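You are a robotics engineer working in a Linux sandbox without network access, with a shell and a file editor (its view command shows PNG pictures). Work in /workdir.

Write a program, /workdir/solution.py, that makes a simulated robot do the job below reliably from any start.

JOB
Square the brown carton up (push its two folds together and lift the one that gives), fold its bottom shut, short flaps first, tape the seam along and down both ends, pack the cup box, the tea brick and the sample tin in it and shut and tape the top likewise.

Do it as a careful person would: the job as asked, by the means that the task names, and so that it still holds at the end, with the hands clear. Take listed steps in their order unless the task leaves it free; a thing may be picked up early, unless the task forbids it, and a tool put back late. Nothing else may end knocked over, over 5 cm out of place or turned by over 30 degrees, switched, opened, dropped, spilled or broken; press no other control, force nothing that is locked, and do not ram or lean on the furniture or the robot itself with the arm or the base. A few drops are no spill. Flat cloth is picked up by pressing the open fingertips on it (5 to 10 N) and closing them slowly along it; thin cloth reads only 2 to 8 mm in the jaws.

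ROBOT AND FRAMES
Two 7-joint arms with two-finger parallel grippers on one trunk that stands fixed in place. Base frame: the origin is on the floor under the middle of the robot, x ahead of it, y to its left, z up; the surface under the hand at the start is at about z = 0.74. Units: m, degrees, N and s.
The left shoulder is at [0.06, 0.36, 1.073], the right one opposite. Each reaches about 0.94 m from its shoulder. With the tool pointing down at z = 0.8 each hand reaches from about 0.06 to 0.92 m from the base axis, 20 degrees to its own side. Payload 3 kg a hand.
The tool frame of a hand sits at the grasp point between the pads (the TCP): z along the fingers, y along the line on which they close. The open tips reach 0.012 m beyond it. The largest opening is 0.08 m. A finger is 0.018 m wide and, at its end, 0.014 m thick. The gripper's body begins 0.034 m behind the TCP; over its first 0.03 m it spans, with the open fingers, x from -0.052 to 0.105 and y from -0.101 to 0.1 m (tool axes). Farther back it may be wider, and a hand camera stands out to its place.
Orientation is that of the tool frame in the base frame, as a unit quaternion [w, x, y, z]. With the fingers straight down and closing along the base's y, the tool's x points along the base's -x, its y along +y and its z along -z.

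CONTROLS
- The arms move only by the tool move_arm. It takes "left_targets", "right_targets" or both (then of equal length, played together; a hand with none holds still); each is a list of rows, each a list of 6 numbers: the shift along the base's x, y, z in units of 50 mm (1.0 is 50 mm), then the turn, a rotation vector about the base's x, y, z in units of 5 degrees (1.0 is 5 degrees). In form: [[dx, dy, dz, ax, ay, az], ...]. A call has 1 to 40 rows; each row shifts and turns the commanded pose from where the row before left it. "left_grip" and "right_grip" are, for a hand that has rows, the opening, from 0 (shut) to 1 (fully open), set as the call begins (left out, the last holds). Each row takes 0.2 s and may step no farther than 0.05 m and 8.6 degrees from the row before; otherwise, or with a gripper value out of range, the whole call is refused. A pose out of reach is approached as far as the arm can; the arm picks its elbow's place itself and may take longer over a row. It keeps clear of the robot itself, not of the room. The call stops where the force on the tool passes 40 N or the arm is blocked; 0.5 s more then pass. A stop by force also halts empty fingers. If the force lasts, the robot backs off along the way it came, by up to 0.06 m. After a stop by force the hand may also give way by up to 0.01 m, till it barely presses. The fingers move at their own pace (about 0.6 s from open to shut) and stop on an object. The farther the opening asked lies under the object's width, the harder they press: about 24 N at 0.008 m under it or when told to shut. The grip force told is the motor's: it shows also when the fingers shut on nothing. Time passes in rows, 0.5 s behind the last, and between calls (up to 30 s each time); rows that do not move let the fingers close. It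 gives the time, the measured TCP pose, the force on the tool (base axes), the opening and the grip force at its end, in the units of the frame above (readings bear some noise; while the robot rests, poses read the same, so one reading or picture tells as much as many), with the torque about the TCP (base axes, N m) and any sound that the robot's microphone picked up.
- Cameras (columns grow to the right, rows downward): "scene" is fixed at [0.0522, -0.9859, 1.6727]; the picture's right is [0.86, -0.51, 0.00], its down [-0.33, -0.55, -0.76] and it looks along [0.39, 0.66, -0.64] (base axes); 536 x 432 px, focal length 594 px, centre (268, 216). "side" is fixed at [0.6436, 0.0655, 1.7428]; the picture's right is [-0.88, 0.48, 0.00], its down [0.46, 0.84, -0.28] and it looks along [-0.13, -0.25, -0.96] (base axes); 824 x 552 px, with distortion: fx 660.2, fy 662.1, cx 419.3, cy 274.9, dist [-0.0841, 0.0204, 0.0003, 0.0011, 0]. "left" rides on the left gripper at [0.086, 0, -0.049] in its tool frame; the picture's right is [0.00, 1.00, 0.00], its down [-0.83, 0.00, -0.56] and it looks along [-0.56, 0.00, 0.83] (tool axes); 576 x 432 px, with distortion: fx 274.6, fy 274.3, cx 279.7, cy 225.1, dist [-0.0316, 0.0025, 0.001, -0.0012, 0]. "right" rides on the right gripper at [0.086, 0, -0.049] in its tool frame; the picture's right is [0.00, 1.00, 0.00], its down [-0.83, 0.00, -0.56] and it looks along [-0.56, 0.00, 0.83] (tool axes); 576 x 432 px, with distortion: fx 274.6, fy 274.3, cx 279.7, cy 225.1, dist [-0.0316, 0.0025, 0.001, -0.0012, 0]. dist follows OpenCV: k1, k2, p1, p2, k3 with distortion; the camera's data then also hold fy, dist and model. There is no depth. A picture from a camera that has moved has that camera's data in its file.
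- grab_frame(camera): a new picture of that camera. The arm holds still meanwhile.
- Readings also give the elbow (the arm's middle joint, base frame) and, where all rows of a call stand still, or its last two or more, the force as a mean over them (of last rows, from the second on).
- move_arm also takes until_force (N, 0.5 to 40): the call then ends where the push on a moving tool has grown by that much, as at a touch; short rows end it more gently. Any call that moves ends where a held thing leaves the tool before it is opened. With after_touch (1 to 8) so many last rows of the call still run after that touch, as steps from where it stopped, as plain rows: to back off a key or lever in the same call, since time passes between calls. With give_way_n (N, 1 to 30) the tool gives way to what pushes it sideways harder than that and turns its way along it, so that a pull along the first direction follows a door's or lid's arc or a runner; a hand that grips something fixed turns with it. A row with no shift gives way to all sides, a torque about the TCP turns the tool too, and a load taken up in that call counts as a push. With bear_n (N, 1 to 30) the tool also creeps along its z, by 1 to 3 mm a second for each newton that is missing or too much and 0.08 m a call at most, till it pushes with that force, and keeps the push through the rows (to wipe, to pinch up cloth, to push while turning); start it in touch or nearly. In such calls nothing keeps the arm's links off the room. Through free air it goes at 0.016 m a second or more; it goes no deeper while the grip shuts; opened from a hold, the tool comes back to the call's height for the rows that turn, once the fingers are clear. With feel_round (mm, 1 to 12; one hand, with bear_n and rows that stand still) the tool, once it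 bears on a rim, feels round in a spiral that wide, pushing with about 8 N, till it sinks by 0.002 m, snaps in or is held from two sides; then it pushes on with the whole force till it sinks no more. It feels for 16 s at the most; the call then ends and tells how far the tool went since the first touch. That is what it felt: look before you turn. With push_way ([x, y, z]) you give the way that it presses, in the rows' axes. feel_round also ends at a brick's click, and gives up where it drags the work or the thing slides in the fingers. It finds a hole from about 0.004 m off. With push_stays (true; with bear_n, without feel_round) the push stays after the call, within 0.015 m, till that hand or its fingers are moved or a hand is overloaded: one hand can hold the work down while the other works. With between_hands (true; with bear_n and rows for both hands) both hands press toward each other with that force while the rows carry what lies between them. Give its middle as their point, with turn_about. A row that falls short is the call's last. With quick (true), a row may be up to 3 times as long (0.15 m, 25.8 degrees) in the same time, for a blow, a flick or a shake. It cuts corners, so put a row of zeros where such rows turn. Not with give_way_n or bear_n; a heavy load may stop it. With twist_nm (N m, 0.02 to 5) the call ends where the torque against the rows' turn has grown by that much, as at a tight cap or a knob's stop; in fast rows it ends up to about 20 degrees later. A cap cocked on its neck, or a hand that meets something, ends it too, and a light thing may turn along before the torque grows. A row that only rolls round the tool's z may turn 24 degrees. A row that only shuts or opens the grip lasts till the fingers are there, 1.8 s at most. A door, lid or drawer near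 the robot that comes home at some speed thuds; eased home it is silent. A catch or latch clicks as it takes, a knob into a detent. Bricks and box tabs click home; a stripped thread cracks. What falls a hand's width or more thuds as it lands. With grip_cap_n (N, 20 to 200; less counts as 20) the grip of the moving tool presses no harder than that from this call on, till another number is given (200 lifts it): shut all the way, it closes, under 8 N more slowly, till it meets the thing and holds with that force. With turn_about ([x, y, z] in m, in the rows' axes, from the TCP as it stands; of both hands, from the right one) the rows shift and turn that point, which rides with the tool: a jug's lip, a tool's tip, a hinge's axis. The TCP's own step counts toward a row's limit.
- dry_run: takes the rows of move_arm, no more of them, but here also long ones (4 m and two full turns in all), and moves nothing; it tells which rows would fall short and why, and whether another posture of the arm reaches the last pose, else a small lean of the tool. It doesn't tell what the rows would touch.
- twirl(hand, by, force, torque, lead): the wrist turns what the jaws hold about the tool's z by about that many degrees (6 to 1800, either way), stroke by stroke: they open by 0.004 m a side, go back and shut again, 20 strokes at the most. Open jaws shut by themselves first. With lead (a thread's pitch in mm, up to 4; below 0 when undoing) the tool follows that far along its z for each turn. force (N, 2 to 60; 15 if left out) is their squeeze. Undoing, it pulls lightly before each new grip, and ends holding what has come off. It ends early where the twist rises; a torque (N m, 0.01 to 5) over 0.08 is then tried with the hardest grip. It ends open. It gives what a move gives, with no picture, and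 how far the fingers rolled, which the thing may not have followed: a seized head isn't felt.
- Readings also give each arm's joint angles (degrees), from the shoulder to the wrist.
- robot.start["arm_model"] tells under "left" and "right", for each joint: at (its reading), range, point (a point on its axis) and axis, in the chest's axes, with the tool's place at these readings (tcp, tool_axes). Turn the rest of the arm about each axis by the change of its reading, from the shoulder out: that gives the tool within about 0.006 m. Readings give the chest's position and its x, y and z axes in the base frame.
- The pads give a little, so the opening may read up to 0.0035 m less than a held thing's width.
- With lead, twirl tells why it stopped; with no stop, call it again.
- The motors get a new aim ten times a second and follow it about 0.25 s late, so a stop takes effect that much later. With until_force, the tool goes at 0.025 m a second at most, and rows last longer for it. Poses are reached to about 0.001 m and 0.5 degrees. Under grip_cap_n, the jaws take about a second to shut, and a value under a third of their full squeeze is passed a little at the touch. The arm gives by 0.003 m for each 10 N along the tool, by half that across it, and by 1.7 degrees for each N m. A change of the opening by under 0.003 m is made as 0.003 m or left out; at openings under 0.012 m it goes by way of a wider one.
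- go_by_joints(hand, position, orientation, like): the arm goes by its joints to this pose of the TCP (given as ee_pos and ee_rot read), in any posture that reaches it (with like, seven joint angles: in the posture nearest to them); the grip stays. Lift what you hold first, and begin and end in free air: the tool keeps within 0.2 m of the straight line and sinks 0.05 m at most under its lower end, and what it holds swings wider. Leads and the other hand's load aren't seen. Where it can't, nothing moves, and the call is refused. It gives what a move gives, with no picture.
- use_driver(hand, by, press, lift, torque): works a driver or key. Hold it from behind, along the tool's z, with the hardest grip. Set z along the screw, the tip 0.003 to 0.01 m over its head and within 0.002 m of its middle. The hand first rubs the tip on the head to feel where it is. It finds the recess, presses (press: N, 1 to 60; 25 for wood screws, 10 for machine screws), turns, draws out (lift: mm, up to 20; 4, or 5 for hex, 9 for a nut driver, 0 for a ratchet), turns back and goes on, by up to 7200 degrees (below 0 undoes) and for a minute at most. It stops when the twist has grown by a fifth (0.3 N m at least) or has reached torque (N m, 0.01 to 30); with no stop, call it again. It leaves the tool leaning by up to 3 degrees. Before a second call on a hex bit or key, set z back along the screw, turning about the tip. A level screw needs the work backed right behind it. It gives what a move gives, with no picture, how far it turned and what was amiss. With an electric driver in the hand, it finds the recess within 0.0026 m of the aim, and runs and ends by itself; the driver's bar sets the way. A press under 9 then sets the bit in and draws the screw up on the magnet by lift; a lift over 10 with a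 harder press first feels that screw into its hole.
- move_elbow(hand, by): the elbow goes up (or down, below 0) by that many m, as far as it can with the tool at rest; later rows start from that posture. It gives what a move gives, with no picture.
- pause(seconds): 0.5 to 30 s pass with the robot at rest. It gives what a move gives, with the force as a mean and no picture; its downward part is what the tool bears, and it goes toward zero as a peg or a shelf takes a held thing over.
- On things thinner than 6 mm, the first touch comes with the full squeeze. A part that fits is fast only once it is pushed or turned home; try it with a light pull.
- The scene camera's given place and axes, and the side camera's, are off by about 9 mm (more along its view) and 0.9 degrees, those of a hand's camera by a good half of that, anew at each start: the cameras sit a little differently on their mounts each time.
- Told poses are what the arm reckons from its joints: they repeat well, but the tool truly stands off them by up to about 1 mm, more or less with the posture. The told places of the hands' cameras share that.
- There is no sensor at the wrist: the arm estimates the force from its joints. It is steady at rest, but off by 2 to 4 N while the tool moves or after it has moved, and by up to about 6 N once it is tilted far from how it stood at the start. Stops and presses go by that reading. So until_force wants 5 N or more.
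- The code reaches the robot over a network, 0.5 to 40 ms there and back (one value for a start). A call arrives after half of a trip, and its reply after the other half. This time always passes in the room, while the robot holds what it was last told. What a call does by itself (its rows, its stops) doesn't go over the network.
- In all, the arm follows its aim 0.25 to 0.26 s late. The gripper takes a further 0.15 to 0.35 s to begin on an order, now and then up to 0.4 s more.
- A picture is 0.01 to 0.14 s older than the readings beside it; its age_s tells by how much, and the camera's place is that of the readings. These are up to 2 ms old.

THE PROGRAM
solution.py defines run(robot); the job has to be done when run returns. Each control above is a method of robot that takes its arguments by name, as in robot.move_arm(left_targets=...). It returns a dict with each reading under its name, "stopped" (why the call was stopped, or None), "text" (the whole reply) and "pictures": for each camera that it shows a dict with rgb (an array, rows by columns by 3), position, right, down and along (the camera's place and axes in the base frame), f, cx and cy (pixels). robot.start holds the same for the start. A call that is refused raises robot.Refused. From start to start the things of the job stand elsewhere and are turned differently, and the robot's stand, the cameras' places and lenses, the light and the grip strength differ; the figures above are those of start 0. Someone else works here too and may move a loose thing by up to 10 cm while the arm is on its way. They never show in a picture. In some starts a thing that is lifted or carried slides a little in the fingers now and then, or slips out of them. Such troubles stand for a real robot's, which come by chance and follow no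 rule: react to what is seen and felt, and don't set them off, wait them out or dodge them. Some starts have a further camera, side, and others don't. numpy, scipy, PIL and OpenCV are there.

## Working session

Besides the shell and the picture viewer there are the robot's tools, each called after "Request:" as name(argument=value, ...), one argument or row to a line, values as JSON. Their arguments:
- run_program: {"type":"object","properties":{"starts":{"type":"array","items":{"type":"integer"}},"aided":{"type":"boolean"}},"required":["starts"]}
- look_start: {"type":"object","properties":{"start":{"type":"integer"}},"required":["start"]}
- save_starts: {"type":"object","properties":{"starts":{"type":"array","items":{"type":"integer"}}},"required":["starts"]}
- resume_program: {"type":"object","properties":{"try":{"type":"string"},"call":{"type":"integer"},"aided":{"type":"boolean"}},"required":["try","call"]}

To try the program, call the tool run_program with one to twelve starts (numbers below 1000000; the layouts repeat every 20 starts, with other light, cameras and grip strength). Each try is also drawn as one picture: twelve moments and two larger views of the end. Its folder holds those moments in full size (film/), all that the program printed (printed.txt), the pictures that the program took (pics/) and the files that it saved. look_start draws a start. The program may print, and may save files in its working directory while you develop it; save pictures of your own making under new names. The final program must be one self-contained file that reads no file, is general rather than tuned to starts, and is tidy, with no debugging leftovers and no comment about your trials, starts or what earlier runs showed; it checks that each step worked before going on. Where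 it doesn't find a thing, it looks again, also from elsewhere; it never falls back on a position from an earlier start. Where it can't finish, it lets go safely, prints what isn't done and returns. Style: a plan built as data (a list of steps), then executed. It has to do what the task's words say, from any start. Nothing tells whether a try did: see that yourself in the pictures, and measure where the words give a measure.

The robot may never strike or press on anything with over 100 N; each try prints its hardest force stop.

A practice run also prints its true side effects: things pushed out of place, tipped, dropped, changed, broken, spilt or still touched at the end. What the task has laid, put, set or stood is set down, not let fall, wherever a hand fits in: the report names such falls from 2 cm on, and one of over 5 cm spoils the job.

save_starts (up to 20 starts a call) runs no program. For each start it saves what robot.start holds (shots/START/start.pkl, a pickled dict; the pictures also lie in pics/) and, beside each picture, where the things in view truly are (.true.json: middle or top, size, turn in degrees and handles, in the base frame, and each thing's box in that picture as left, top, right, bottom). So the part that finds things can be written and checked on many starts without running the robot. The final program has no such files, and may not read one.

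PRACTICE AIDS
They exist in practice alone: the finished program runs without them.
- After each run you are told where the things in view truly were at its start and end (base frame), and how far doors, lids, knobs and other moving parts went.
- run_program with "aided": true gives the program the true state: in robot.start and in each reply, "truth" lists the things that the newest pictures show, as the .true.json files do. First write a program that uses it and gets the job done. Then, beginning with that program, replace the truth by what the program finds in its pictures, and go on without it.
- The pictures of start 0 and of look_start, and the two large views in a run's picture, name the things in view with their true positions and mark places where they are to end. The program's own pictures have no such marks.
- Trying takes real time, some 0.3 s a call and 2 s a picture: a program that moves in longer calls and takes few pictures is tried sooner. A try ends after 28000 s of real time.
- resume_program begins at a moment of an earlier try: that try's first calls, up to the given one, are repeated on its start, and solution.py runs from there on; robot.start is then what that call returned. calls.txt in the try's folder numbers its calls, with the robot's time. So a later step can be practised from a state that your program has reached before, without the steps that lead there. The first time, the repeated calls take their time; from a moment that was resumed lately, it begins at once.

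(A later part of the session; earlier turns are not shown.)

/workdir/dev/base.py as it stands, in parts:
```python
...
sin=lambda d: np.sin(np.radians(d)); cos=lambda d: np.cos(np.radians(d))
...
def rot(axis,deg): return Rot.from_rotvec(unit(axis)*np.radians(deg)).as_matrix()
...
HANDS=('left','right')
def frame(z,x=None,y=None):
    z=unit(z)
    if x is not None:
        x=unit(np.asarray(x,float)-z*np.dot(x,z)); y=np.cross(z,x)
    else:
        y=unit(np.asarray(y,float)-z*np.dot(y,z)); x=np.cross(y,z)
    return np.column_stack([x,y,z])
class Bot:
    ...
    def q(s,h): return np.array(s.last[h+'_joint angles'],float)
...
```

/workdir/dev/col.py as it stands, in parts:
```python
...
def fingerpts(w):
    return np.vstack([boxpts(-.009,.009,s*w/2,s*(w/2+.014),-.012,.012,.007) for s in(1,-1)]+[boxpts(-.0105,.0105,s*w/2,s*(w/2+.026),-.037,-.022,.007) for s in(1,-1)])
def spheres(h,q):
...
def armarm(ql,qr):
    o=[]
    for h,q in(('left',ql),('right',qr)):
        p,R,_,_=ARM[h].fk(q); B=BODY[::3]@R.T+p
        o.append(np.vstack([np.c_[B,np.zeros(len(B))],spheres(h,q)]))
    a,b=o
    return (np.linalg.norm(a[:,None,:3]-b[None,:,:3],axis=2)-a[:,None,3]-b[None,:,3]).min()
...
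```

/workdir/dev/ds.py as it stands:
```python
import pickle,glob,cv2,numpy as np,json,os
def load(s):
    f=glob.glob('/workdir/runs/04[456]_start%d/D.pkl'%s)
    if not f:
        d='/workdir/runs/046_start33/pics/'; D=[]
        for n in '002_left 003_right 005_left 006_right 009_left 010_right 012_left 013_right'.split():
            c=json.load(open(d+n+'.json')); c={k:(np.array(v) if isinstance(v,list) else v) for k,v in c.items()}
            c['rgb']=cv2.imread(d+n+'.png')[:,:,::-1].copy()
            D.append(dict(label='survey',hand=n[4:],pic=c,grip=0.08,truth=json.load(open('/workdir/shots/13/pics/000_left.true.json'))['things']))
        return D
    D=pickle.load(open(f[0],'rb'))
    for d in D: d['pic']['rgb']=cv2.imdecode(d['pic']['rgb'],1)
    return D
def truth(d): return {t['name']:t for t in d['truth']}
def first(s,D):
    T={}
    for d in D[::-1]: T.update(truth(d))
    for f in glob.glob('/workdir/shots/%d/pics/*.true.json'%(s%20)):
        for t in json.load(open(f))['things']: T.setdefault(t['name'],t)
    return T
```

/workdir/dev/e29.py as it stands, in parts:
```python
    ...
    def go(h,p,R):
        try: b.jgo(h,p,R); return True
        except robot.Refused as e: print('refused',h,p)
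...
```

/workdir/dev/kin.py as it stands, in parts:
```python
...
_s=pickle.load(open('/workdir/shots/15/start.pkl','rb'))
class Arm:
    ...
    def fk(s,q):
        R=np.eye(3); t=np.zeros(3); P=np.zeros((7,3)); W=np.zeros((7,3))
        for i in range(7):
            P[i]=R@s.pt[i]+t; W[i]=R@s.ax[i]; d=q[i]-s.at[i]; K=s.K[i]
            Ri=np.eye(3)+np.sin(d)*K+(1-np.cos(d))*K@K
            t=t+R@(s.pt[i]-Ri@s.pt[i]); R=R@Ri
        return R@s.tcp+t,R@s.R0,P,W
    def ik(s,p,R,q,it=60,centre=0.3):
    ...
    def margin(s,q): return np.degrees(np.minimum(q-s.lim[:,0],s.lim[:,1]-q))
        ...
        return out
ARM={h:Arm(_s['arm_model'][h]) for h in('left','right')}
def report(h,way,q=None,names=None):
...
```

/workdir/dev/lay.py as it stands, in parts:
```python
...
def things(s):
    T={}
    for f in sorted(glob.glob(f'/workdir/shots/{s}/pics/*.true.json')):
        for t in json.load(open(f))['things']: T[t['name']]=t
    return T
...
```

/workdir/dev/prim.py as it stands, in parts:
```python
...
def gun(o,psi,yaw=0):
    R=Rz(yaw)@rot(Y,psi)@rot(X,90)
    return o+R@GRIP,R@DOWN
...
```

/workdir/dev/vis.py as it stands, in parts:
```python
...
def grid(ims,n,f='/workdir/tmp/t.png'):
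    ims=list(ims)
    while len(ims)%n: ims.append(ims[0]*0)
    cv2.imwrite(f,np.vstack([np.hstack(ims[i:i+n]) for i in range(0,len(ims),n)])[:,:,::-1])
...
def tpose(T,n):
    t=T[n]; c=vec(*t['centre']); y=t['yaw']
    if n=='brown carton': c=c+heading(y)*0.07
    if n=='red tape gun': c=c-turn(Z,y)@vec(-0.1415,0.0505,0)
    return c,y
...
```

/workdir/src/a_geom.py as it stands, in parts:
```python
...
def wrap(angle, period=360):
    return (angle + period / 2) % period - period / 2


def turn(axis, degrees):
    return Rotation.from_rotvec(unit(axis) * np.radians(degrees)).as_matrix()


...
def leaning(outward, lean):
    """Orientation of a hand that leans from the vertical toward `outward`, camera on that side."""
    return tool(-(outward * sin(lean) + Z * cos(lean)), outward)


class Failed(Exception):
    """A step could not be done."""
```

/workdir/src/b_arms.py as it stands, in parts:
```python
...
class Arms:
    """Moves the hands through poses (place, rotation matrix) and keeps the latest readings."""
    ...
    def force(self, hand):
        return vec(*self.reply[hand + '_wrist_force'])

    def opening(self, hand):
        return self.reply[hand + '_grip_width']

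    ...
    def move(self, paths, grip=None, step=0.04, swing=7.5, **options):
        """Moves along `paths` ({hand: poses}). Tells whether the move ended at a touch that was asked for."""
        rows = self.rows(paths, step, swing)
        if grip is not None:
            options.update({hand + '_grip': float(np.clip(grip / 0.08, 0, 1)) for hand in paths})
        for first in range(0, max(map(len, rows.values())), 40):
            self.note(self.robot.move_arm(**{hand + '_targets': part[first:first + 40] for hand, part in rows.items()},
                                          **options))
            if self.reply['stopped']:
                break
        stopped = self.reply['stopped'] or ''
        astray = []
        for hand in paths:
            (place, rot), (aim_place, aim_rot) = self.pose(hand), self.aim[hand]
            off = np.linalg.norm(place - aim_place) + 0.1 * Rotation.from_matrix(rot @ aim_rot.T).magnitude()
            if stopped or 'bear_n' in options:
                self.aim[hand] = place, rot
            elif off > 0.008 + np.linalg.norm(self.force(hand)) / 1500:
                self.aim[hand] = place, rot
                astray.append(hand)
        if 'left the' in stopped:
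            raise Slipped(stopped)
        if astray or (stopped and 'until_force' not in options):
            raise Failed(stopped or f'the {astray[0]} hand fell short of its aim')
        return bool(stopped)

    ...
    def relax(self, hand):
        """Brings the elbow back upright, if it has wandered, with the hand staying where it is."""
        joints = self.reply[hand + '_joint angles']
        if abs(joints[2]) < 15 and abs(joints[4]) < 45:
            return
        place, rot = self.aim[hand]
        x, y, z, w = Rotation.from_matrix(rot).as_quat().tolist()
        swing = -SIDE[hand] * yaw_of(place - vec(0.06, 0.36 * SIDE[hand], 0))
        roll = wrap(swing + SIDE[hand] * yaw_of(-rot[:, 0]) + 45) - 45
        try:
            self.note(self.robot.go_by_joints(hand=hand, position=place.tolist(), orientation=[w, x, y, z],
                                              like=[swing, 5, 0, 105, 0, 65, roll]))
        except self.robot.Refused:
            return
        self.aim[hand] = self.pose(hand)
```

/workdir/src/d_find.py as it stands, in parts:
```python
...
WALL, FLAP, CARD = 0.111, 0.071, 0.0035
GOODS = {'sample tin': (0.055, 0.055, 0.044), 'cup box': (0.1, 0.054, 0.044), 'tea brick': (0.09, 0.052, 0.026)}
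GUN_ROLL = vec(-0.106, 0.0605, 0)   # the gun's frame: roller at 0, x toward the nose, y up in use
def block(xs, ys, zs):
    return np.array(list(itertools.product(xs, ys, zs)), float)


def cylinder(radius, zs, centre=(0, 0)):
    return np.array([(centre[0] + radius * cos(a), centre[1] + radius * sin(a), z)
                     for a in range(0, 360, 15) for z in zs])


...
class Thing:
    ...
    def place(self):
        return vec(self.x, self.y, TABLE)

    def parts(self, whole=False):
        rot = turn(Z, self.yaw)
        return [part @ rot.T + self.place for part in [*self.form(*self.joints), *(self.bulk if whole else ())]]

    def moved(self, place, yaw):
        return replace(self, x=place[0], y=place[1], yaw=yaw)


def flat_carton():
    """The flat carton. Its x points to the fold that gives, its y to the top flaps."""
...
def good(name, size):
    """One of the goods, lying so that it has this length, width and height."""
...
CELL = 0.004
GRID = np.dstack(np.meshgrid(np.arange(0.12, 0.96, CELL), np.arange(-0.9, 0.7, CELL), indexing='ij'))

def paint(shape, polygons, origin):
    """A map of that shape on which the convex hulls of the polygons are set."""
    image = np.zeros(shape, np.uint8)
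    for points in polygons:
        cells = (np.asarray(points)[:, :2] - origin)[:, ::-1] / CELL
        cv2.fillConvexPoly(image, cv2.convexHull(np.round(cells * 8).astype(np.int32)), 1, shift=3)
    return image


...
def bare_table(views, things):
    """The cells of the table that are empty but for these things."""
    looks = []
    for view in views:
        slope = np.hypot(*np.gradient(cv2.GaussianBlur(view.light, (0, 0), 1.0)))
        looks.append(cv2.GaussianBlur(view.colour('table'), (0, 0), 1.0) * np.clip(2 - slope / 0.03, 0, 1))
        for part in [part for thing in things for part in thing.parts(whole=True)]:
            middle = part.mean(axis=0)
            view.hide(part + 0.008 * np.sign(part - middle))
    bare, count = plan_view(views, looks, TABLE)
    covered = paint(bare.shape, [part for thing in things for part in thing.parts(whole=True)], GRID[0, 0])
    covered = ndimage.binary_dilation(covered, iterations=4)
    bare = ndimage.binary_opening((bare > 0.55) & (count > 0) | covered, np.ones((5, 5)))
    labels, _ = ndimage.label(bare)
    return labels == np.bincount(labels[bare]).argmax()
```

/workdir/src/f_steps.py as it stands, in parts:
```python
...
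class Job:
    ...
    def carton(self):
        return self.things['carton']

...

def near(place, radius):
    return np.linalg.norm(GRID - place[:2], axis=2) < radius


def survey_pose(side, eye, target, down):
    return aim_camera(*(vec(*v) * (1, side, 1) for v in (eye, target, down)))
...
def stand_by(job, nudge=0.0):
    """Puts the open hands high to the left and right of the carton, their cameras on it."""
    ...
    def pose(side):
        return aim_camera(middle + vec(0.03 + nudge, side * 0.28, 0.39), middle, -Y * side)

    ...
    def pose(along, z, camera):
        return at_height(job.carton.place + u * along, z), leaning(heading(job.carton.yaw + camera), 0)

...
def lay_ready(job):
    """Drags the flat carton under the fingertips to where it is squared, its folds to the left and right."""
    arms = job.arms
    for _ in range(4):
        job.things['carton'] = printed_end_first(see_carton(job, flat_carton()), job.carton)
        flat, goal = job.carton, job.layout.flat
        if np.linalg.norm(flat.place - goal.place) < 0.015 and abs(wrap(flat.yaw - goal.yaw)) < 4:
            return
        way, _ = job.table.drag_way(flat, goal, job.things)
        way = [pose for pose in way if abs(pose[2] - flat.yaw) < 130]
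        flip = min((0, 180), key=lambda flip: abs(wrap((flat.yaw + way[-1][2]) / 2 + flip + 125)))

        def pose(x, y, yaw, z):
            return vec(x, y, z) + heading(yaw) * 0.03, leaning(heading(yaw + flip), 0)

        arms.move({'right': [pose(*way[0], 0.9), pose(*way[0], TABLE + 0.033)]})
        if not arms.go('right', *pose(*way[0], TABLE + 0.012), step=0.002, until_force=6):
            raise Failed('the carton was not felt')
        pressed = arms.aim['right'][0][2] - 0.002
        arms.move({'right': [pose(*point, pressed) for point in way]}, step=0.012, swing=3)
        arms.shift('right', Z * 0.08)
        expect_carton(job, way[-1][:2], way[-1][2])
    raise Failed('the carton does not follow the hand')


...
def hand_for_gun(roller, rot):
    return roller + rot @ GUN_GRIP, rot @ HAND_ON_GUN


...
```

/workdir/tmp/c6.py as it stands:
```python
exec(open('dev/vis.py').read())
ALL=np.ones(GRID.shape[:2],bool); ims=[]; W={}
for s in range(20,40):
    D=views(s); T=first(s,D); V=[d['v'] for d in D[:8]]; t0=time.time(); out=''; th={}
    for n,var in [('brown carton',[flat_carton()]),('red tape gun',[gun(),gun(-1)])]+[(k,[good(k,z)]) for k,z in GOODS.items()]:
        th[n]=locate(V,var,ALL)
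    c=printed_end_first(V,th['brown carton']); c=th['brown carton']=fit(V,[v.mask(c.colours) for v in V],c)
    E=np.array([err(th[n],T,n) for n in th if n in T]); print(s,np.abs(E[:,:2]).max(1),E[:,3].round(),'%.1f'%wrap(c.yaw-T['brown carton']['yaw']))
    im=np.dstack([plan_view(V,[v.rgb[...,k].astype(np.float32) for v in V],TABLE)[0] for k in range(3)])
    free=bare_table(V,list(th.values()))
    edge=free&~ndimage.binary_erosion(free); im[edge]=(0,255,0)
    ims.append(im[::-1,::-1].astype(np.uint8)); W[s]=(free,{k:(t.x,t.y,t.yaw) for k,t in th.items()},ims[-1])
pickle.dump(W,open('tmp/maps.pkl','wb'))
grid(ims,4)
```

```bash
cd /workdir; cat > src/e_layout.py <<'E'
class Table: pass
class Layout: pass
E
cat > dev/fake.py <<'E'
exec(open('/workdir/dev/vis.py').read())
import kin
ARM={h:kin.Arm(kin._s['arm_model'][h]) for h in HANDS}; T=TABLE; A=vec
exec(open('/workdir/dev/col.py').read())
class Fake:
    class Refused(Exception): pass
    def __init__(s,ik=True):
        s.q={h:np.radians([10,0,0,110,0,65,-80]) for h in HANDS}; s.p={h:ARM[h].fk(s.q[h])[:2] for h in HANDS}; s.g={h:0.08 for h in HANDS}; s.log=[]; s.ik=ik
        s.start=s.rep(); s.width=0.022
    def rep(s,stopped=None):
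        o=dict(stopped=stopped)
        for h in HANDS:
            x,y,z,w=Rotation.from_matrix(s.p[h][1]).as_quat()
            o.update({h+'_ee_pos':s.p[h][0],h+'_ee_rot':[w,x,y,z],h+'_wrist_force':[0,0,0],h+'_grip_width':s.g[h],h+'_joint angles':np.degrees(s.q[h])})
        return o
    def move_arm(s,**k):
        n=max(len(k.get(h+'_targets',[])) for h in HANDS)
        if 'until_force' in k: n=int(n*0.55)
        for h in HANDS:
            if h+'_grip' in k: s.g[h]=k[h+'_grip']*0.08 or s.width
        for i in range(n):
            e={h:0 for h in HANDS}
            for h in HANDS:
                if h+'_targets' in k:
                    r=np.array(k[h+'_targets'][i]); s.p[h]=(s.p[h][0]+r[:3]*0.05,Rotation.from_rotvec(np.radians(r[3:]*5)).as_matrix()@s.p[h][1])
                    if s.ik: s.q[h],e[h]=ARM[h].ik(*s.p[h],s.q[h],it=11)
            s.log.append((dict(s.p),dict(s.q),e,dict(s.g)))
        return s.rep('asked' if 'until_force' in k else None)
    def pause(s,seconds): return s.rep()
    def go_by_joints(s,hand,position,orientation,like):
        s.q[hand],_=ARM[hand].ik(*s.p[hand],np.radians(like),centre=0); return s.rep()
def see_carton(job,*v):
    stand_by(job); job.things['carton']=v[0].moved(job.carton.place,job.carton.yaw)
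def take_gun(job):
    job.gun_rest=job.things['tape gun']; p=hand_for_gun(job.gun_rest.place+Z*0.19,np.eye(3)); job.arms.go('right',*p,grip=0)
def take_good(job,name,depth):
    job.arms.go('left',job.carton.place+vec(0,0.27,0.1),leaning(Y,0),grip=0.054); job.things[name]=0
YAW={3:-90,4:0,5:-90,6:-90,7:0,8:0,9:30,10:30,11:0,12:0,13:0,14:0,15:0,16:0,17:0,18:0,19:0,20:30}
def sim(i,x,y,ik=True):
    f=Fake(ik); job=Job(Arms(f)); L=job.layout=Layout(); L.work=L.taping=vec(x,y,T)
    job.things['carton']=flat_carton().moved(vec(x,y-(0.09 if i==3 else 0)),YAW[i]); job.things['tape gun']=gun().moved(vec(0.72,-0.5),0)
    stand_by(job); f.log.clear(); f.width=0.003 if i==6 else 0.022
    PLAN[i].action(job,**PLAN[i].details); return f.log
E
cat > tmp/f1.py <<'E'
exec(open('/workdir/dev/fake.py').read())
for i in map(int,sys.argv[1:]):
    print(i,PLAN[i].text,'(err mm/margin/q6/armarm cm) for y=-.2,-.15,-.1,0,.06,.12')
    for x in (0.43,0.48,0.53):
        out=''
        for y in (-0.2,-0.15,-0.1,0,0.06,0.12):
            L=sim(i,x,y)
            e=max(max(l[2].values()) for l in L); m=min(ARM[h].margin(l[1][h]).min() for l in L for h in HANDS); q6=min(np.degrees(l[1][h][5]) for l in L for h in HANDS)
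            aa=min(armarm(l[1]['left'],l[1]['right']) for l in L[::4])
            out+=' | %2.0f %2.0f %3.0f %2.0f'%(e*1000,m,q6,aa*100)
        print(x,out,flush=True)
E
(python3 tmp/f1.py 3 4 5 6 7 8 9 > tmp/f1a.txt &  python3 tmp/f1.py 11 13 14 15 16 17 18 19 20 > tmp/f1b.txt; wait); cat tmp/f1a.txt tmp/f1b.txt
```

```text
3 square the carton up (err mm/margin/q6/armarm cm) for y=-.2,-.15,-.1,0,.06,.12
0.43  |  0 14   5  3 |  0 13   4  3 |  0 12   3  3 |  0 14   4  3 |  0 14   4  3 |  0 12   3  2
0.48  |  0 22  10  3 |  0 22   9  3 |  0 21   8  3 |  0 23   9  3 |  0 23   9  3 |  0 22   8  3
0.53  |  0 32  15  3 |  0 31  14  3 |  0 31  14  3 |  0 32  14  3 |  0 32  14  3 |  0 31  13  3
4 stand it bottom up (err mm/margin/q6/armarm cm) for y=-.2,-.15,-.1,0,.06,.12
0.43  |  0 13  21 22 |  0 11  25 22 |  0  9  27 22 |  0 11  32 22 |  0 10  29 22 |  0 10  26 22
0.48  |  0 23  21 22 |  0 20  25 22 |  0 19  30 22 |  0 20  37 22 |  0 19  33 22 |  0 20  28 22
0.53  |  0 32  18 22 |  0 30  24 22 |  0 29  29 22 |  0 29  37 22 |  0 28  32 22 |  0 29  27 22
5 fold the short bottom flaps (err mm/margin/q6/armarm cm) for y=-.2,-.15,-.1,0,.06,.12
0.43  |  0 15  22 14 |  0 16  21 14 |  0 17  23 14 |  0 20  28 14 |  0 18  25 14 |  0 17  22 14
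0.48  |  0 25  23 14 |  0 25  24 14 |  0 26  26 14 |  0 29  31 14 |  0 28  28 14 |  0 26  26 14
0.53  |  0 34  25 14 |  0 34  27 14 |  0 35  29 14 |  0 38  34 14 |  0 37  31 14 |  0 35  29 14
6 turn its seam away from the robot (err mm/margin/q6/armarm cm) for y=-.2,-.15,-.1,0,.06,.12
0.43  |  0 10  45 11 |  0 13  44 11 |  0 18  44 11 |  0 29  45 11 |  0 37  46 11 |  0 45  48 11
0.48  |  0 17  44 11 |  0 21  44 11 |  0 25  44 11 |  0 36  46 11 |  0 44  47 11 |  0 52  50 11
0.53  |  0 25  44 11 |  0 29  45 11 |  0 33  45 11 |  0 43  47 11 |  0 51  49 11 |  0 60  52 11
7 fold the long bottom flaps (err mm/margin/q6/armarm cm) for y=-.2,-.15,-.1,0,.06,.12
0.43  |  0 17  23  6 |  0 17  23  6 |  0 18  28  6 |  0 22  35  6 |  0 19  31  6 |  0 17  26  6
0.48  |  0 26  21  6 |  0 27  25  6 |  0 27  29  6 |  0 30  38  6 |  0 28  33  6 |  0 27  28  6
0.53  |  0 36  23  6 |  0 36  26  6 |  0 36  31  6 |  0 39  39  6 |  0 37  34  6 |  0 36  29  6
8 set it for taping (err mm/margin/q6/armarm cm) for y=-.2,-.15,-.1,0,.06,.12
0.43  |  0 14   6 10 |  0 15   3 10 |  0 16   2 10 |  0 10   5 10 |  0  5   8 10 |  0  1  11 10
0.48  |  0 24   8 10 |  0 24   6 10 |  0 25   5 10 |  0 17   7 10 |  0 13  10 10 |  0  9  13 10
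0.53  |  0 33  11 10 |  0 33   9 10 |  0 34   8 10 |  0 25  10 10 |  0 21  12 10 |  0 18  15 10
9 tape the bottom (err mm/margin/q6/armarm cm) for y=-.2,-.15,-.1,0,.06,.12
0.43  |  0 15  39  3 |  0 11  39  4 |  0  8  39  4 |  0  7  39  4 |  0  9  38  4 |  0 10  36  4
0.48  |  0 20  40  3 |  0 19  40  4 |  0 16  40  4 |  0 15  40  4 |  2 11  39  4 | 32  0  37  4
0.53  |  0 18  40  1 |  0 17  40  3 |  0 14  40  4 | 26  0  40  4 | 48  0  40  3 | 75  0  39  4
11 roll it onto its end (err mm/margin/q6/armarm cm) for y=-.2,-.15,-.1,0,.06,.12
0.43  |  0  6  14 15 |  0  4  16 15 |  0  4  20 15 |  0  9  28 15 |  0  6  24 15 |  0  4  19 15
0.48  |  0 15  10 15 |  0 13  15 15 |  0 13  20 15 |  0 17  28 15 |  0 14  23 15 |  0 13  18 15
0.53  |  0 24   6 15 |  0 22  13 15 |  0 22  18 15 |  0 26  28 15 |  0 23  22 15 |  0 22  16 15
13 open its top (err mm/margin/q6/armarm cm) for y=-.2,-.15,-.1,0,.06,.12
0.43  |  0 15  15  4 |  0 15  14  4 |  0 16  17  4 |  0 21  23  4 |  0 18  19  4 |  0 15  15  4
0.48  |  0 24  16  4 |  0 24  17  4 |  0 25  19  4 |  0 30  25  4 |  0 26  21  4 |  0 24  18  4
0.53  |  0 33  20  4 |  0 33  21  4 |  0 34  22  4 |  0 38  27  4 |  0 35  24  4 |  0 34  21  4
14 pack the cup box (err mm/margin/q6/armarm cm) for y=-.2,-.15,-.1,0,.06,.12
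0.43  |  0 31  24  9 |  0 25  22  9 |  0 21  20  9 |  0 14  18  9 |  0 12  18  9 |  0 12  18  9
0.48  |  0 39  28  9 |  0 33  25  9 |  0 29  24  9 |  0 23  21  9 |  0 21  21  9 |  0 21  21  9
0.53  |  0 43  31  9 |  0 42  29  9 |  0 38  27  9 |  0 32  25  9 |  0 31  24  9 |  0 31  24  9
15 pack the sample tin (err mm/margin/q6/armarm cm) for y=-.2,-.15,-.1,0,.06,.12
0.43  |  0 31  24 10 |  0 25  22 10 |  0 21  20 10 |  0 14  18 10 |  0 12  18 10 |  0 12  16 10
0.48  |  0 39  28 10 |  0 33  25 10 |  0 29  24 10 |  0 23  21 10 |  0 21  21 10 |  0 21  20 10
0.53  |  0 47  31 10 |  0 42  29 10 |  0 38  27 10 |  0 32  25 10 |  0 31  24 10 |  0 31  23 10
16 pack the tea brick (err mm/margin/q6/armarm cm) for y=-.2,-.15,-.1,0,.06,.12
0.43  |  0 31  24  9 |  0 25  22  9 |  0 21  20  9 |  0 14  18  9 |  0 12  18  9 |  0 12  18  9
0.48  |  0 39  28  9 |  0 33  25  9 |  0 29  24  9 |  0 23  21  9 |  0 21  21  9 |  0 21  21  9
0.53  |  0 47  31  9 |  0 42  29  9 |  0 38  27  9 |  0 32  25  9 |  0 31  24  9 |  0 31  24  9
17 fold the short top flaps (err mm/margin/q6/armarm cm) for y=-.2,-.15,-.1,0,.06,.12
0.43  |  0 26  32  1 |  0 20  30  2 |  0 23  31  3 |  0 13  24  5 |  0 19  29  4 |  0 25  32  3
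0.48  |  0 27  34  1 |  0 27  30  2 |  0 26  28  3 |  0 17  23  5 |  0 22  26  4 |  0 27  29  3
0.53  |  0 28  35  1 |  0 32  31  2 |  0 31  28  3 |  0 22  23  5 |  0 27  25  4 |  0 34  29  3
18 fold the long top flaps (err mm/margin/q6/armarm cm) for y=-.2,-.15,-.1,0,.06,.12
0.43  |  0 17  24  6 |  0 17  24  6 |  0 17  28  6 |  0 19  35  6 |  0 19  32  6 |  0 17  27  6
0.48  |  0 26  20  6 |  0 26  24  6 |  0 27  29  6 |  0 28  37  6 |  0 28  32  6 |  0 26  27  6
0.53  |  0 36  21  6 |  0 35  24  6 |  0 36  28  6 |  0 37  37  6 |  0 37  32  6 |  0 36  27  6
19 set it for taping (err mm/margin/q6/armarm cm) for y=-.2,-.15,-.1,0,.06,.12
0.43  |  0 15  -1 10 |  0 15  -6 10 |  0 16 -12 10 |  0  9   1 10 |  0  4   5 10 |  0  0   9 10
0.48  |  0 24   1 10 |  0 24  -2 10 |  0 25  -3 10 |  0 16   1 10 |  0 12   6 10 |  0  8  10 10
0.53  |  0 33   5 10 |  0 33   2 10 |  0 33   1 10 |  0 23   3 10 |  0 20   6 10 |  0 17  10 10
20 tape the top (err mm/margin/q6/armarm cm) for y=-.2,-.15,-.1,0,.06,.12
0.43  |  0 16  39  3 |  0 12  39  4 |  0  9  37  4 |  0  9  30  4 |  0  5  27  4 |  0  1  24  4
0.48  |  0 23  39  2 |  0 20  39  4 |  0 17  39  4 |  0 16  33  4 |  7  6  29  4 | 84  0  26  4
0.53  |  0 23  40  1 |  0 21  39  3 |  0 15  39  4 | 48  0  36  4 | 89  0  32  4 | 109  0  29  4
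```

```bash
cd /workdir; cat > tmp/f2.py <<'E'
exec(open('/workdir/dev/fake.py').read())
GUNP=np.vstack([cylinder(0.054,(-0.029,0.029),GUN_ROLL),cylinder(0.012,(-0.029,0.029)),block((-0.295,),(0.024,0.044),(-0.018,0.018))])
for i in (3,4,5,7,8,9,11,12,13,17,18,19,20):
    L=sim(i,0.46,-0.06); P=[]; need=-1
    for p,q,e,g in L:
        for h in HANDS:
            B=np.vstack([BODY,fingerpts(g[h])])@p[h][1].T+p[h][0]; S=spheres(h,q[h])
            if i in(9,20) and h=='right':
                if p[h][0][1]<-0.4 and p[h][1][2,2]<-0.8: continue
                if g[h]<0.03: B=np.vstack([B,(GUNP-GUN_GRIP)@(p[h][1]@HAND_ON_GUN.T).T+p[h][0]])
            P.append(B); P.append(S[:,:3]-Z*S[:,3:])
            for Q,r in((B,0),(S[:,:3],S[:,3])):
                n=np.where(Q[:,2]-r<T+0.265,Q[:,0]-0.46-(Q[:,2]-T)/np.tan(np.radians(55))+r/sin(55),-1)
                if n.max()>need: need=n.max(); wy=Q[n.argmax(),1]+0.06
    P=np.vstack(P)-vec(0.46,-0.06,0)
    print(i,PLAN[i].text,'foot>%.3f at y%.2f'%(need,wy),'zmin %.3f'%P[:,2].min())
    for zt in(0.787,0.802):
        Q=P[P[:,2]<zt]
        if len(Q):
            print('   z<',zt,' '.join('%d:%d..%d'%(k*4,Q[m,1].min()*100,Q[m,1].max()*100) for k in range(-10,10) for m in [np.abs(Q[:,0]-k*0.04)<=0.02] if m.any()))
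E
python3 tmp/f2.py
```

```text
3 square the carton up foot>0.067 at y0.12 zmin 0.741
   z< 0.787 -4:-28..16 0:15..22 4:-28..16
   z< 0.802 -12:-29..15 -8:-29..15 -4:-29..18 0:-38..24 4:-29..18 8:-29..15 12:-29..15
4 stand it bottom up foot>0.153 at y0.29 zmin 0.783
   z< 0.787 8:-20..20
   z< 0.802 -4:-23..23 8:-21..21 12:-22..22 16:-19..19
5 fold the short bottom flaps foot>-0.036 at y0.13 zmin 0.877
7 fold the long bottom flaps foot>-0.046 at y0.07 zmin 0.889
8 set it for taping foot>0.033 at y-0.07 zmin 0.878
9 tape the bottom foot>0.212 at y-0.11 zmin 0.834
11 roll it onto its end foot>0.115 at y-0.25 zmin 0.784
   z< 0.787 4:-17..17
   z< 0.802 -4:-21..21 4:-18..18 8:-19..19 12:-15..15
12 roll it upright foot>0.109 at y-0.25 zmin 0.771
   z< 0.787 -4:-21..21 0:-20..20 4:-17..17
   z< 0.802 -8:-10..10 -4:-23..23 0:-22..22 4:-19..19 8:-19..19 12:-15..15
13 open its top foot>-0.001 at y0.16 zmin 0.846
17 fold the short top flaps foot>0.116 at y0.02 zmin 0.821
18 fold the long top flaps foot>0.018 at y0.16 zmin 0.784
   z< 0.787 0:-21..21
   z< 0.802 0:-26..26
19 set it for taping foot>0.082 at y-0.07 zmin 0.809
20 tape the top foot>0.260 at y-0.11 zmin 0.765
   z< 0.787 -24:-20..-18 -20:-22..-19 -16:-5..-4 -12:-10..-3 -8:-9..-8 8:8..8 12:3..3
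   z< 0.802 -28:-21..-19 -24:-25..-17 -20:-23..-18 -16:-5..-4 -12:-10..-3 -8:-9..-8 8:7..9 12:2..9
```

```bash
cd /workdir; cat > src/e_layout.py <<'E'
# ------------------------------------------------------------------------- sharing out the table

# Rectangles (xs, ys) around a spot, which the carton and the hands sweep low over the table.
WORK_ZONE = [((-0.13, 0.18), (-0.27, 0.235)), ((-0.035, 0.035), (0, 0.285))]
TAPING_ZONE = [((-0.1, 0.22), (-0.18, 0.12))]
FLAT_FROM_WORK = vec(0, -0.047, 0)  # squaring up brings the carton's middle back by this

# The outermost low points of an open hand, in its own frame.
HAND_POINTS = np.vstack([block((-0.009, 0.009), (-0.05, -0.036, 0.036, 0.05), (0.012,)),
                         block((-0.025, 0.025), (-0.101, -0.07, 0.07, 0.101), (-0.036,)),
                         block((0.105,), (-0.02, 0.02), (-0.034,)), block((-0.052,), (-0.02, 0.02), (-0.047,))])


def cover(polygons):
    return paint(GRID.shape[:2], polygons, GRID[0, 0]) > 0


def ground_plans(things):
    return cover([part for thing in things for part in thing.parts(whole=True)])


def look_up(chart, points):
    return ndimage.map_coordinates(chart, np.moveaxis((points[..., :2] - GRID[0, 0]) / CELL, -1, 0),
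                                   order=1, mode='nearest')


def rectangles(zone, place=np.zeros(3), yaw=0):
    return [block(xs, ys, (0,)) @ turn(Z, yaw).T + place for xs, ys in zone]


def overlap(chart, polygons):
    """For each cell, the area in which the polygons, put there, would overlap the chart's cells."""
    reach = int(np.abs(np.vstack(polygons)[:, :2]).max() / CELL) + 2
    kernel = paint((2 * reach + 1,) * 2, polygons, -reach * CELL).astype(np.float32)
    return np.round(cv2.filter2D(chart.astype(np.float32), -1, kernel, borderType=cv2.BORDER_REPLICATE)) * CELL ** 2


class Table:
    """What stands on the table and stays there."""

    def __init__(self, bare):
        labels, _ = ndimage.label(~bare)
        bare = bare | (np.bincount(labels.ravel())[labels] < 25)
        self.edge = float(np.median(GRID[bare.argmax(axis=0), 0, 0][bare.any(axis=0)]))
        self.taken = ~bare & (GRID[..., 0] > self.edge + 0.015)
        slope = 1.4 * CELL * ndimage.distance_transform_edt(self.taken)
        self.heights = np.where(self.taken, np.maximum(slope, 0.055), 0)

    def clash(self, place, rot, others):
        """How deep an open hand in this pose would reach into anything."""
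        heights = self.heights
        for part in [part for thing in others for part in thing.parts(whole=True)]:
            heights = np.maximum(heights, cover([part]) * (part[:, 2].max() - TABLE))
        points = HAND_POINTS @ rot.T + place
        return max(0, (look_up(ndimage.maximum_filter(heights, 3), points) - (points[:, 2] - TABLE)).max())

    def drag_way(self, flat, goal, others):
        """Poses (x, y, yaw) that lead the flat carton to its goal with the most room on the way."""
        taken = self.taken | ground_plans(others)
        room = CELL * (ndimage.distance_transform_edt(~taken) - ndimage.distance_transform_edt(taken))
        rim = np.array([complex(x, y) for x in np.linspace(-0.17, 0.17, 18) for y in np.linspace(-0.125, 0.125, 13)
                        if abs(x) > 0.169 or abs(y) > 0.124])
        start = vec(flat.x, flat.y, flat.yaw)
        whole = vec(goal.x - flat.x, goal.y - flat.y, wrap(goal.yaw - flat.yaw))
        ways = []
        for share, dx, dy, turns in itertools.product((0, 0.5, 1), (0, -0.03, -0.06, -0.09), (0, -0.04, 0.04),
                                                      ((0, 1), (0.5, 0.5), (0, 0), (1, 1))):
            stops = [start, *(start + whole * (share, share, done) + (dx, dy, 0) for done in turns), start + whole]
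            steps = [int(np.abs((b - a) / (0.012, 0.012, 4)).max()) + 1 for a, b in zip(stops, stops[1:])]
            way = np.vstack([start] + [np.linspace(a, b, n + 1)[1:] for a, b, n in zip(stops, stops[1:], steps)])
            points = (way[:, :1] + 1j * way[:, 1:2]) + rim * np.exp(1j * np.radians(way[:, 2:]))
            tight = np.maximum(0.015 - look_up(room, np.dstack([points.real, points.imag])).min(axis=1), 0)
            overhang = max(0, max(self.edge + 0.08, 0.37) - way[:, 0].min())
            ways.append((len(way) + 100 * tight.sum() + 3000 * (tight.max() + overhang), way))
        return min(ways, key=lambda entry: entry[0])[1]


@dataclass
class Layout:
    work: np.ndarray                # where the carton is folded, rolled and packed
    taping: np.ndarray
    flat: Thing                     # the flat carton, lying ready
    needed: np.ndarray              # the cells that the goods have to keep off


def parking_place(table, needed, thing, others):
    """The thing, moved to the nearest place off the needed cells where fingers fit round it; or None."""
    def fingers(other):
        return [((-0.016, 0.016), (-other.size[1] / 2 - 0.028, other.size[1] / 2 + 0.028))]

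    body = [((-thing.size[0] / 2 - 0.008, thing.size[0] / 2 + 0.008), (-thing.size[1] / 2 - 0.006, thing.size[1] / 2 + 0.006))]
    solid = table.taken | ground_plans(others)
    reserved = cover([part for other in others if other.size and not (needed & ground_plans([other])).any()
                      for part in rectangles(fingers(other), other.place, other.yaw)])
    barred = solid | needed | reserved | (GRID[..., 0] < table.edge + 0.01)
    crowded = ndimage.gaussian_filter(solid.astype(np.float32), 0.03 / CELL)
    options = []
    for yaw in (0, 90):
        fits = (overlap(barred, rectangles(body, yaw=yaw)) + overlap(solid, rectangles(fingers(thing), yaw=yaw)) == 0)
        fits &= (np.abs(GRID[..., 0] - 0.55) < 0.2) & (np.abs(GRID[..., 1] - 0.22) < 0.2)
        cost = np.where(fits, np.linalg.norm(GRID - thing.place[:2], axis=2) + 0.1 * crowded, np.inf)
        cell = np.unravel_index(cost.argmin(), cost.shape)
        options.append((cost[cell] + abs(wrap(yaw - thing.yaw, 180)) / 3000, thing.moved(GRID[cell], yaw)))
    cost, parked = min(options, key=lambda option: option[0])
    return parked if cost < np.inf else None


def in_the_way(things, needed):
    """Names of the goods that lie on needed cells, the largest first."""
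    return [name for name in GOODS if (needed & ground_plans([things[name]])).any()]


def lay_out(table, things):
    """Chooses the spots for the work: within easy reach, clear of what stays, with few goods to move."""
    x, y = GRID[..., 0], GRID[..., 1]
    fixed = table.taken | ground_plans([things['tape gun']])
    cost = 3000 * overlap(fixed, rectangles(WORK_ZONE)) + 30 * np.abs(x - 0.5) + 8 * np.abs(y + 0.05)
    cost += sum(0.3 * (overlap(ground_plans([things[name]]), rectangles(WORK_ZONE)) > 0) for name in GOODS)
    cost[(x < max(0.42, table.edge + 0.12)) | (x > 0.54) | (y < -0.2) | (y > 0.06)] = np.inf
    while cost.min() < np.inf:
        work = vec(*GRID[np.unravel_index(cost.argmin(), cost.shape)], TABLE)
        cost[near(work, 0.015)] = np.inf
        flat = things['carton'].moved(work + FLAT_FROM_WORK, -90)
        way = table.drag_way(things['carton'], flat, [things['tape gun']])
        swept = ndimage.binary_dilation(ground_plans([flat.moved(pose, pose[2]) for pose in way]), iterations=3)
        needed = swept | cover(rectangles(WORK_ZONE, work))
        trial = dict(things)
        for name in in_the_way(things, needed):
            trial[name] = parking_place(table, needed, trial.pop(name), [t for t in trial.values() if t])
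        if all(trial.values()):
            cost = 3000 * overlap(table.taken, rectangles(TAPING_ZONE)) + 30 * np.abs(x - 0.46) + 8 * np.abs(y + 0.1)
            cost[(x < max(0.4, table.edge + 0.1)) | (np.abs(y - work[1] + 0.01) > 0.05)] = np.inf
            return Layout(work, vec(*GRID[np.unravel_index(cost.argmin(), cost.shape)], TABLE), flat, needed)
    raise Failed('the table has no room for the work')


E
python3 - <<'E'
s=open('/workdir/src/f_steps.py').read()
a='''def near(place, radius):
    return np.linalg.norm(GRID - place[:2], axis=2) < radius


'''
s=s.replace(a,'')
open('/workdir/src/f_steps.py','w').write(s)
s=open('/workdir/src/d_find.py').read()
s=s.replace('def paint(',a+'def paint(')
s=s.replace("GOODS = {'sample tin': (0.055, 0.055, 0.044), 'cup box': (0.1, 0.054, 0.044), 'tea brick': (0.09, 0.052, 0.026)}","GOODS = {'cup box': (0.1, 0.054, 0.044), 'tea brick': (0.09, 0.052, 0.026), 'sample tin': (0.055, 0.055, 0.044)}")
s=s.replace('''    covered = paint(bare.shape, [part for thing in things for part in thing.parts(whole=True)], GRID[0, 0])
    covered = ndimage.binary_dilation(covered, iterations=4)
''','''    covered = paint(bare.shape, [part for thing in things for part in thing.parts(whole=True)], GRID[0, 0])
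    distance = CELL * ndimage.distance_transform_edt(covered == 0)
    covered = (distance < 0.012) | (distance < 0.05) & (count < 2)
''')
open('/workdir/src/d_find.py','w').write(s)
E
sed -i 's/    print(s,np.abs(E.*/    pass/' tmp/c6.py; python3 tmp/c6.py
cat > tmp/c8.py <<'E'
exec(open('dev/vis.py').read())
W=pickle.load(open('tmp/maps.pkl','rb')); ims=[]
for s,(free,P,im) in W.items():
    mk={'brown carton':flat_carton(),'red tape gun':gun(),**{k:good(k,z) for k,z in GOODS.items()}}
    th={{'brown carton':'carton','red tape gun':'tape gun'}.get(k,k):mk[k].moved(p,p[2]) for k,p in P.items()}
    t0=time.time(); tb=Table(free); L=lay_out(tb,th); t0=time.time()-t0
    im=im[::-1,::-1].copy(); im[tb.taken]=im[tb.taken]*0.5
    def o(m,c): im[m&~ndimage.binary_erosion(m)]=c
    o(L.needed,(255,255,0)); names=in_the_way(th,L.needed)
    fx=tb.taken|ground_plans([th['tape gun']]); way=tb.drag_way(th['carton'],L.flat,[th['tape gun']])
    sw=ground_plans([L.flat.moved(p,p[2]) for p in way]); im[fx&(sw|cover(rectangles(WORK_ZONE,L.work)))]=(255,0,255)
    for n in names:
        t=th.pop(n); th[n]=parking_place(tb,L.needed,t,list(th.values())); o(ground_plans([th[n]]),(0,255,255))
    print(s,(L.work[:2]*100).round(),(L.taping[:2]*100).round(),len(names),len(way),'edge %.2f'%tb.edge,'%.1fs'%t0,(fx&sw).sum(),end=' ; ' if s%2==0 else '\n')
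    ims.append(cv2.resize(im[::-1,::-1][30:,30:370],None,fx=1.4,fy=1.4,interpolation=cv2.INTER_NEAREST))
grid(ims,4)
E
python3 tmp/c8.py
```

```text
20 [2.3 1.8 0.8 0.8 0.5] [97. 94. 95. 95. 96.] 0.6
21 [0.6 0.6 0.6 0.4 1.1] [99. 98. 88. 94. 97.] 0.0
22 [0.7 1.3 1.2 2.9 1.8] [81. 94. 89. 88. 89.] -0.6
23 [1.  0.4 0.1 1.4 1.6] [97. 97. 90. 86. 98.] -0.4
24 [1.4 1.6 1.1 2.  1.4] [94. 94. 86. 89. 95.] -0.1
25 [0.9 2.1 0.5 1.2 1.4] [97. 94. 87. 89. 91.] 0.1
26 [0.7 2.3 1.1 0.5 2.3] [97. 93. 87. 97. 94.] 0.5
27 [0.9 1.6 0.2 0.2 0.6] [98. 96. 96. 97. 97.] 0.2
28 [0.8 2.2 0.8 1.2 0.5] [99. 96. 94. 83. 94.] 0.3
29 [0.4 0.8 1.3 2.6 1.8] [99. 97. 97. 97. 97.] -0.3
30 [1.2 1.8 0.9 0.8 0.9] [98. 93. 97. 94. 97.] 0.3
31 [0.2 0.9 0.6 0.6 0.6] [92. 91. 79. 94. 94.] -0.2
32 [1.8 0.2 0.8 1.3 1.3] [99. 96. 91. 96. 95.] -0.1
33 [1.  1.2 0.2 0.7] [99. 97. 97. 98.] 0.0
34 [1.3 1.4 0.8 0.7 0.3] [99. 97. 81. 97. 94.] -0.2
35 [1.1 2.2 0.8 1.3 0.6] [99. 98. 93. 97. 90.] -0.3
36 [1.3 1.6 0.9 1.6 2.1] [99. 95. 97. 94. 93.] 0.4
37 [0.9 1.  0.8 1.9 0.7] [97. 95. 88. 95. 92.] 0.2
38 [1.1 0.5 0.9 1.  1.5] [98. 92. 77. 97. 95.] 0.2
39 [1.  0.7 1.1 1.4 1.4] [99. 95. 88. 93. 88.] 0.1
20 [ 50. -11.] [ 46. -10.] 3 24 edge 0.25 0.4s 0 ; 21 [50. -5.] [ 46. -10.] 1 10 edge 0.35 0.1s 0
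22 [50. -6.] [ 46. -10.] 3 22 edge 0.30 0.1s 0 ; 23 [50.  2.] [46. -4.] 3 8 edge 0.30 0.1s 2
24 [50. -8.] [ 46. -10.] 3 12 edge 0.30 0.2s 0 ; 25 [49.  2.] [45. -3.] 2 8 edge 0.25 0.1s 0
26 [46. -8.] [ 43. -10.] 3 14 edge 0.25 0.2s 0 ; 27 [50. -7.] [ 46. -10.] 3 10 edge 0.35 0.3s 0
28 [50. -7.] [ 46. -10.] 0 13 edge 0.30 0.1s 0 ; 29 [50. -5.] [ 46. -10.] 2 4 edge 0.35 0.1s 0
30 [ 47. -13.] [ 46. -10.] 3 16 edge 0.25 0.4s 0 ; 31 [ 48. -13.] [ 44. -10.] 3 14 edge 0.25 0.2s 0
32 [50. -5.] [ 46. -10.] 3 28 edge 0.30 0.1s 0 ; 33 [ 50. -17.] [ 46. -14.] 2 14 edge 0.25 0.3s 0
34 [50. -5.] [ 46. -10.] 2 18 edge 0.35 0.1s 0 ; 35 [50. -2.] [46. -8.] 1 4 edge 0.30 0.1s 0
36 [ 49. -12.] [ 46. -10.] 3 9 edge 0.25 0.7s 0 ; 37 [50. -9.] [ 46. -10.] 2 11 edge 0.30 0.1s 0
38 [ 43. -12.] [40. -9.] 2 8 edge 0.25 0.4s 0 ; 39 [48. -5.] [ 44. -10.] 3 10 edge 0.25 0.1s 0
```

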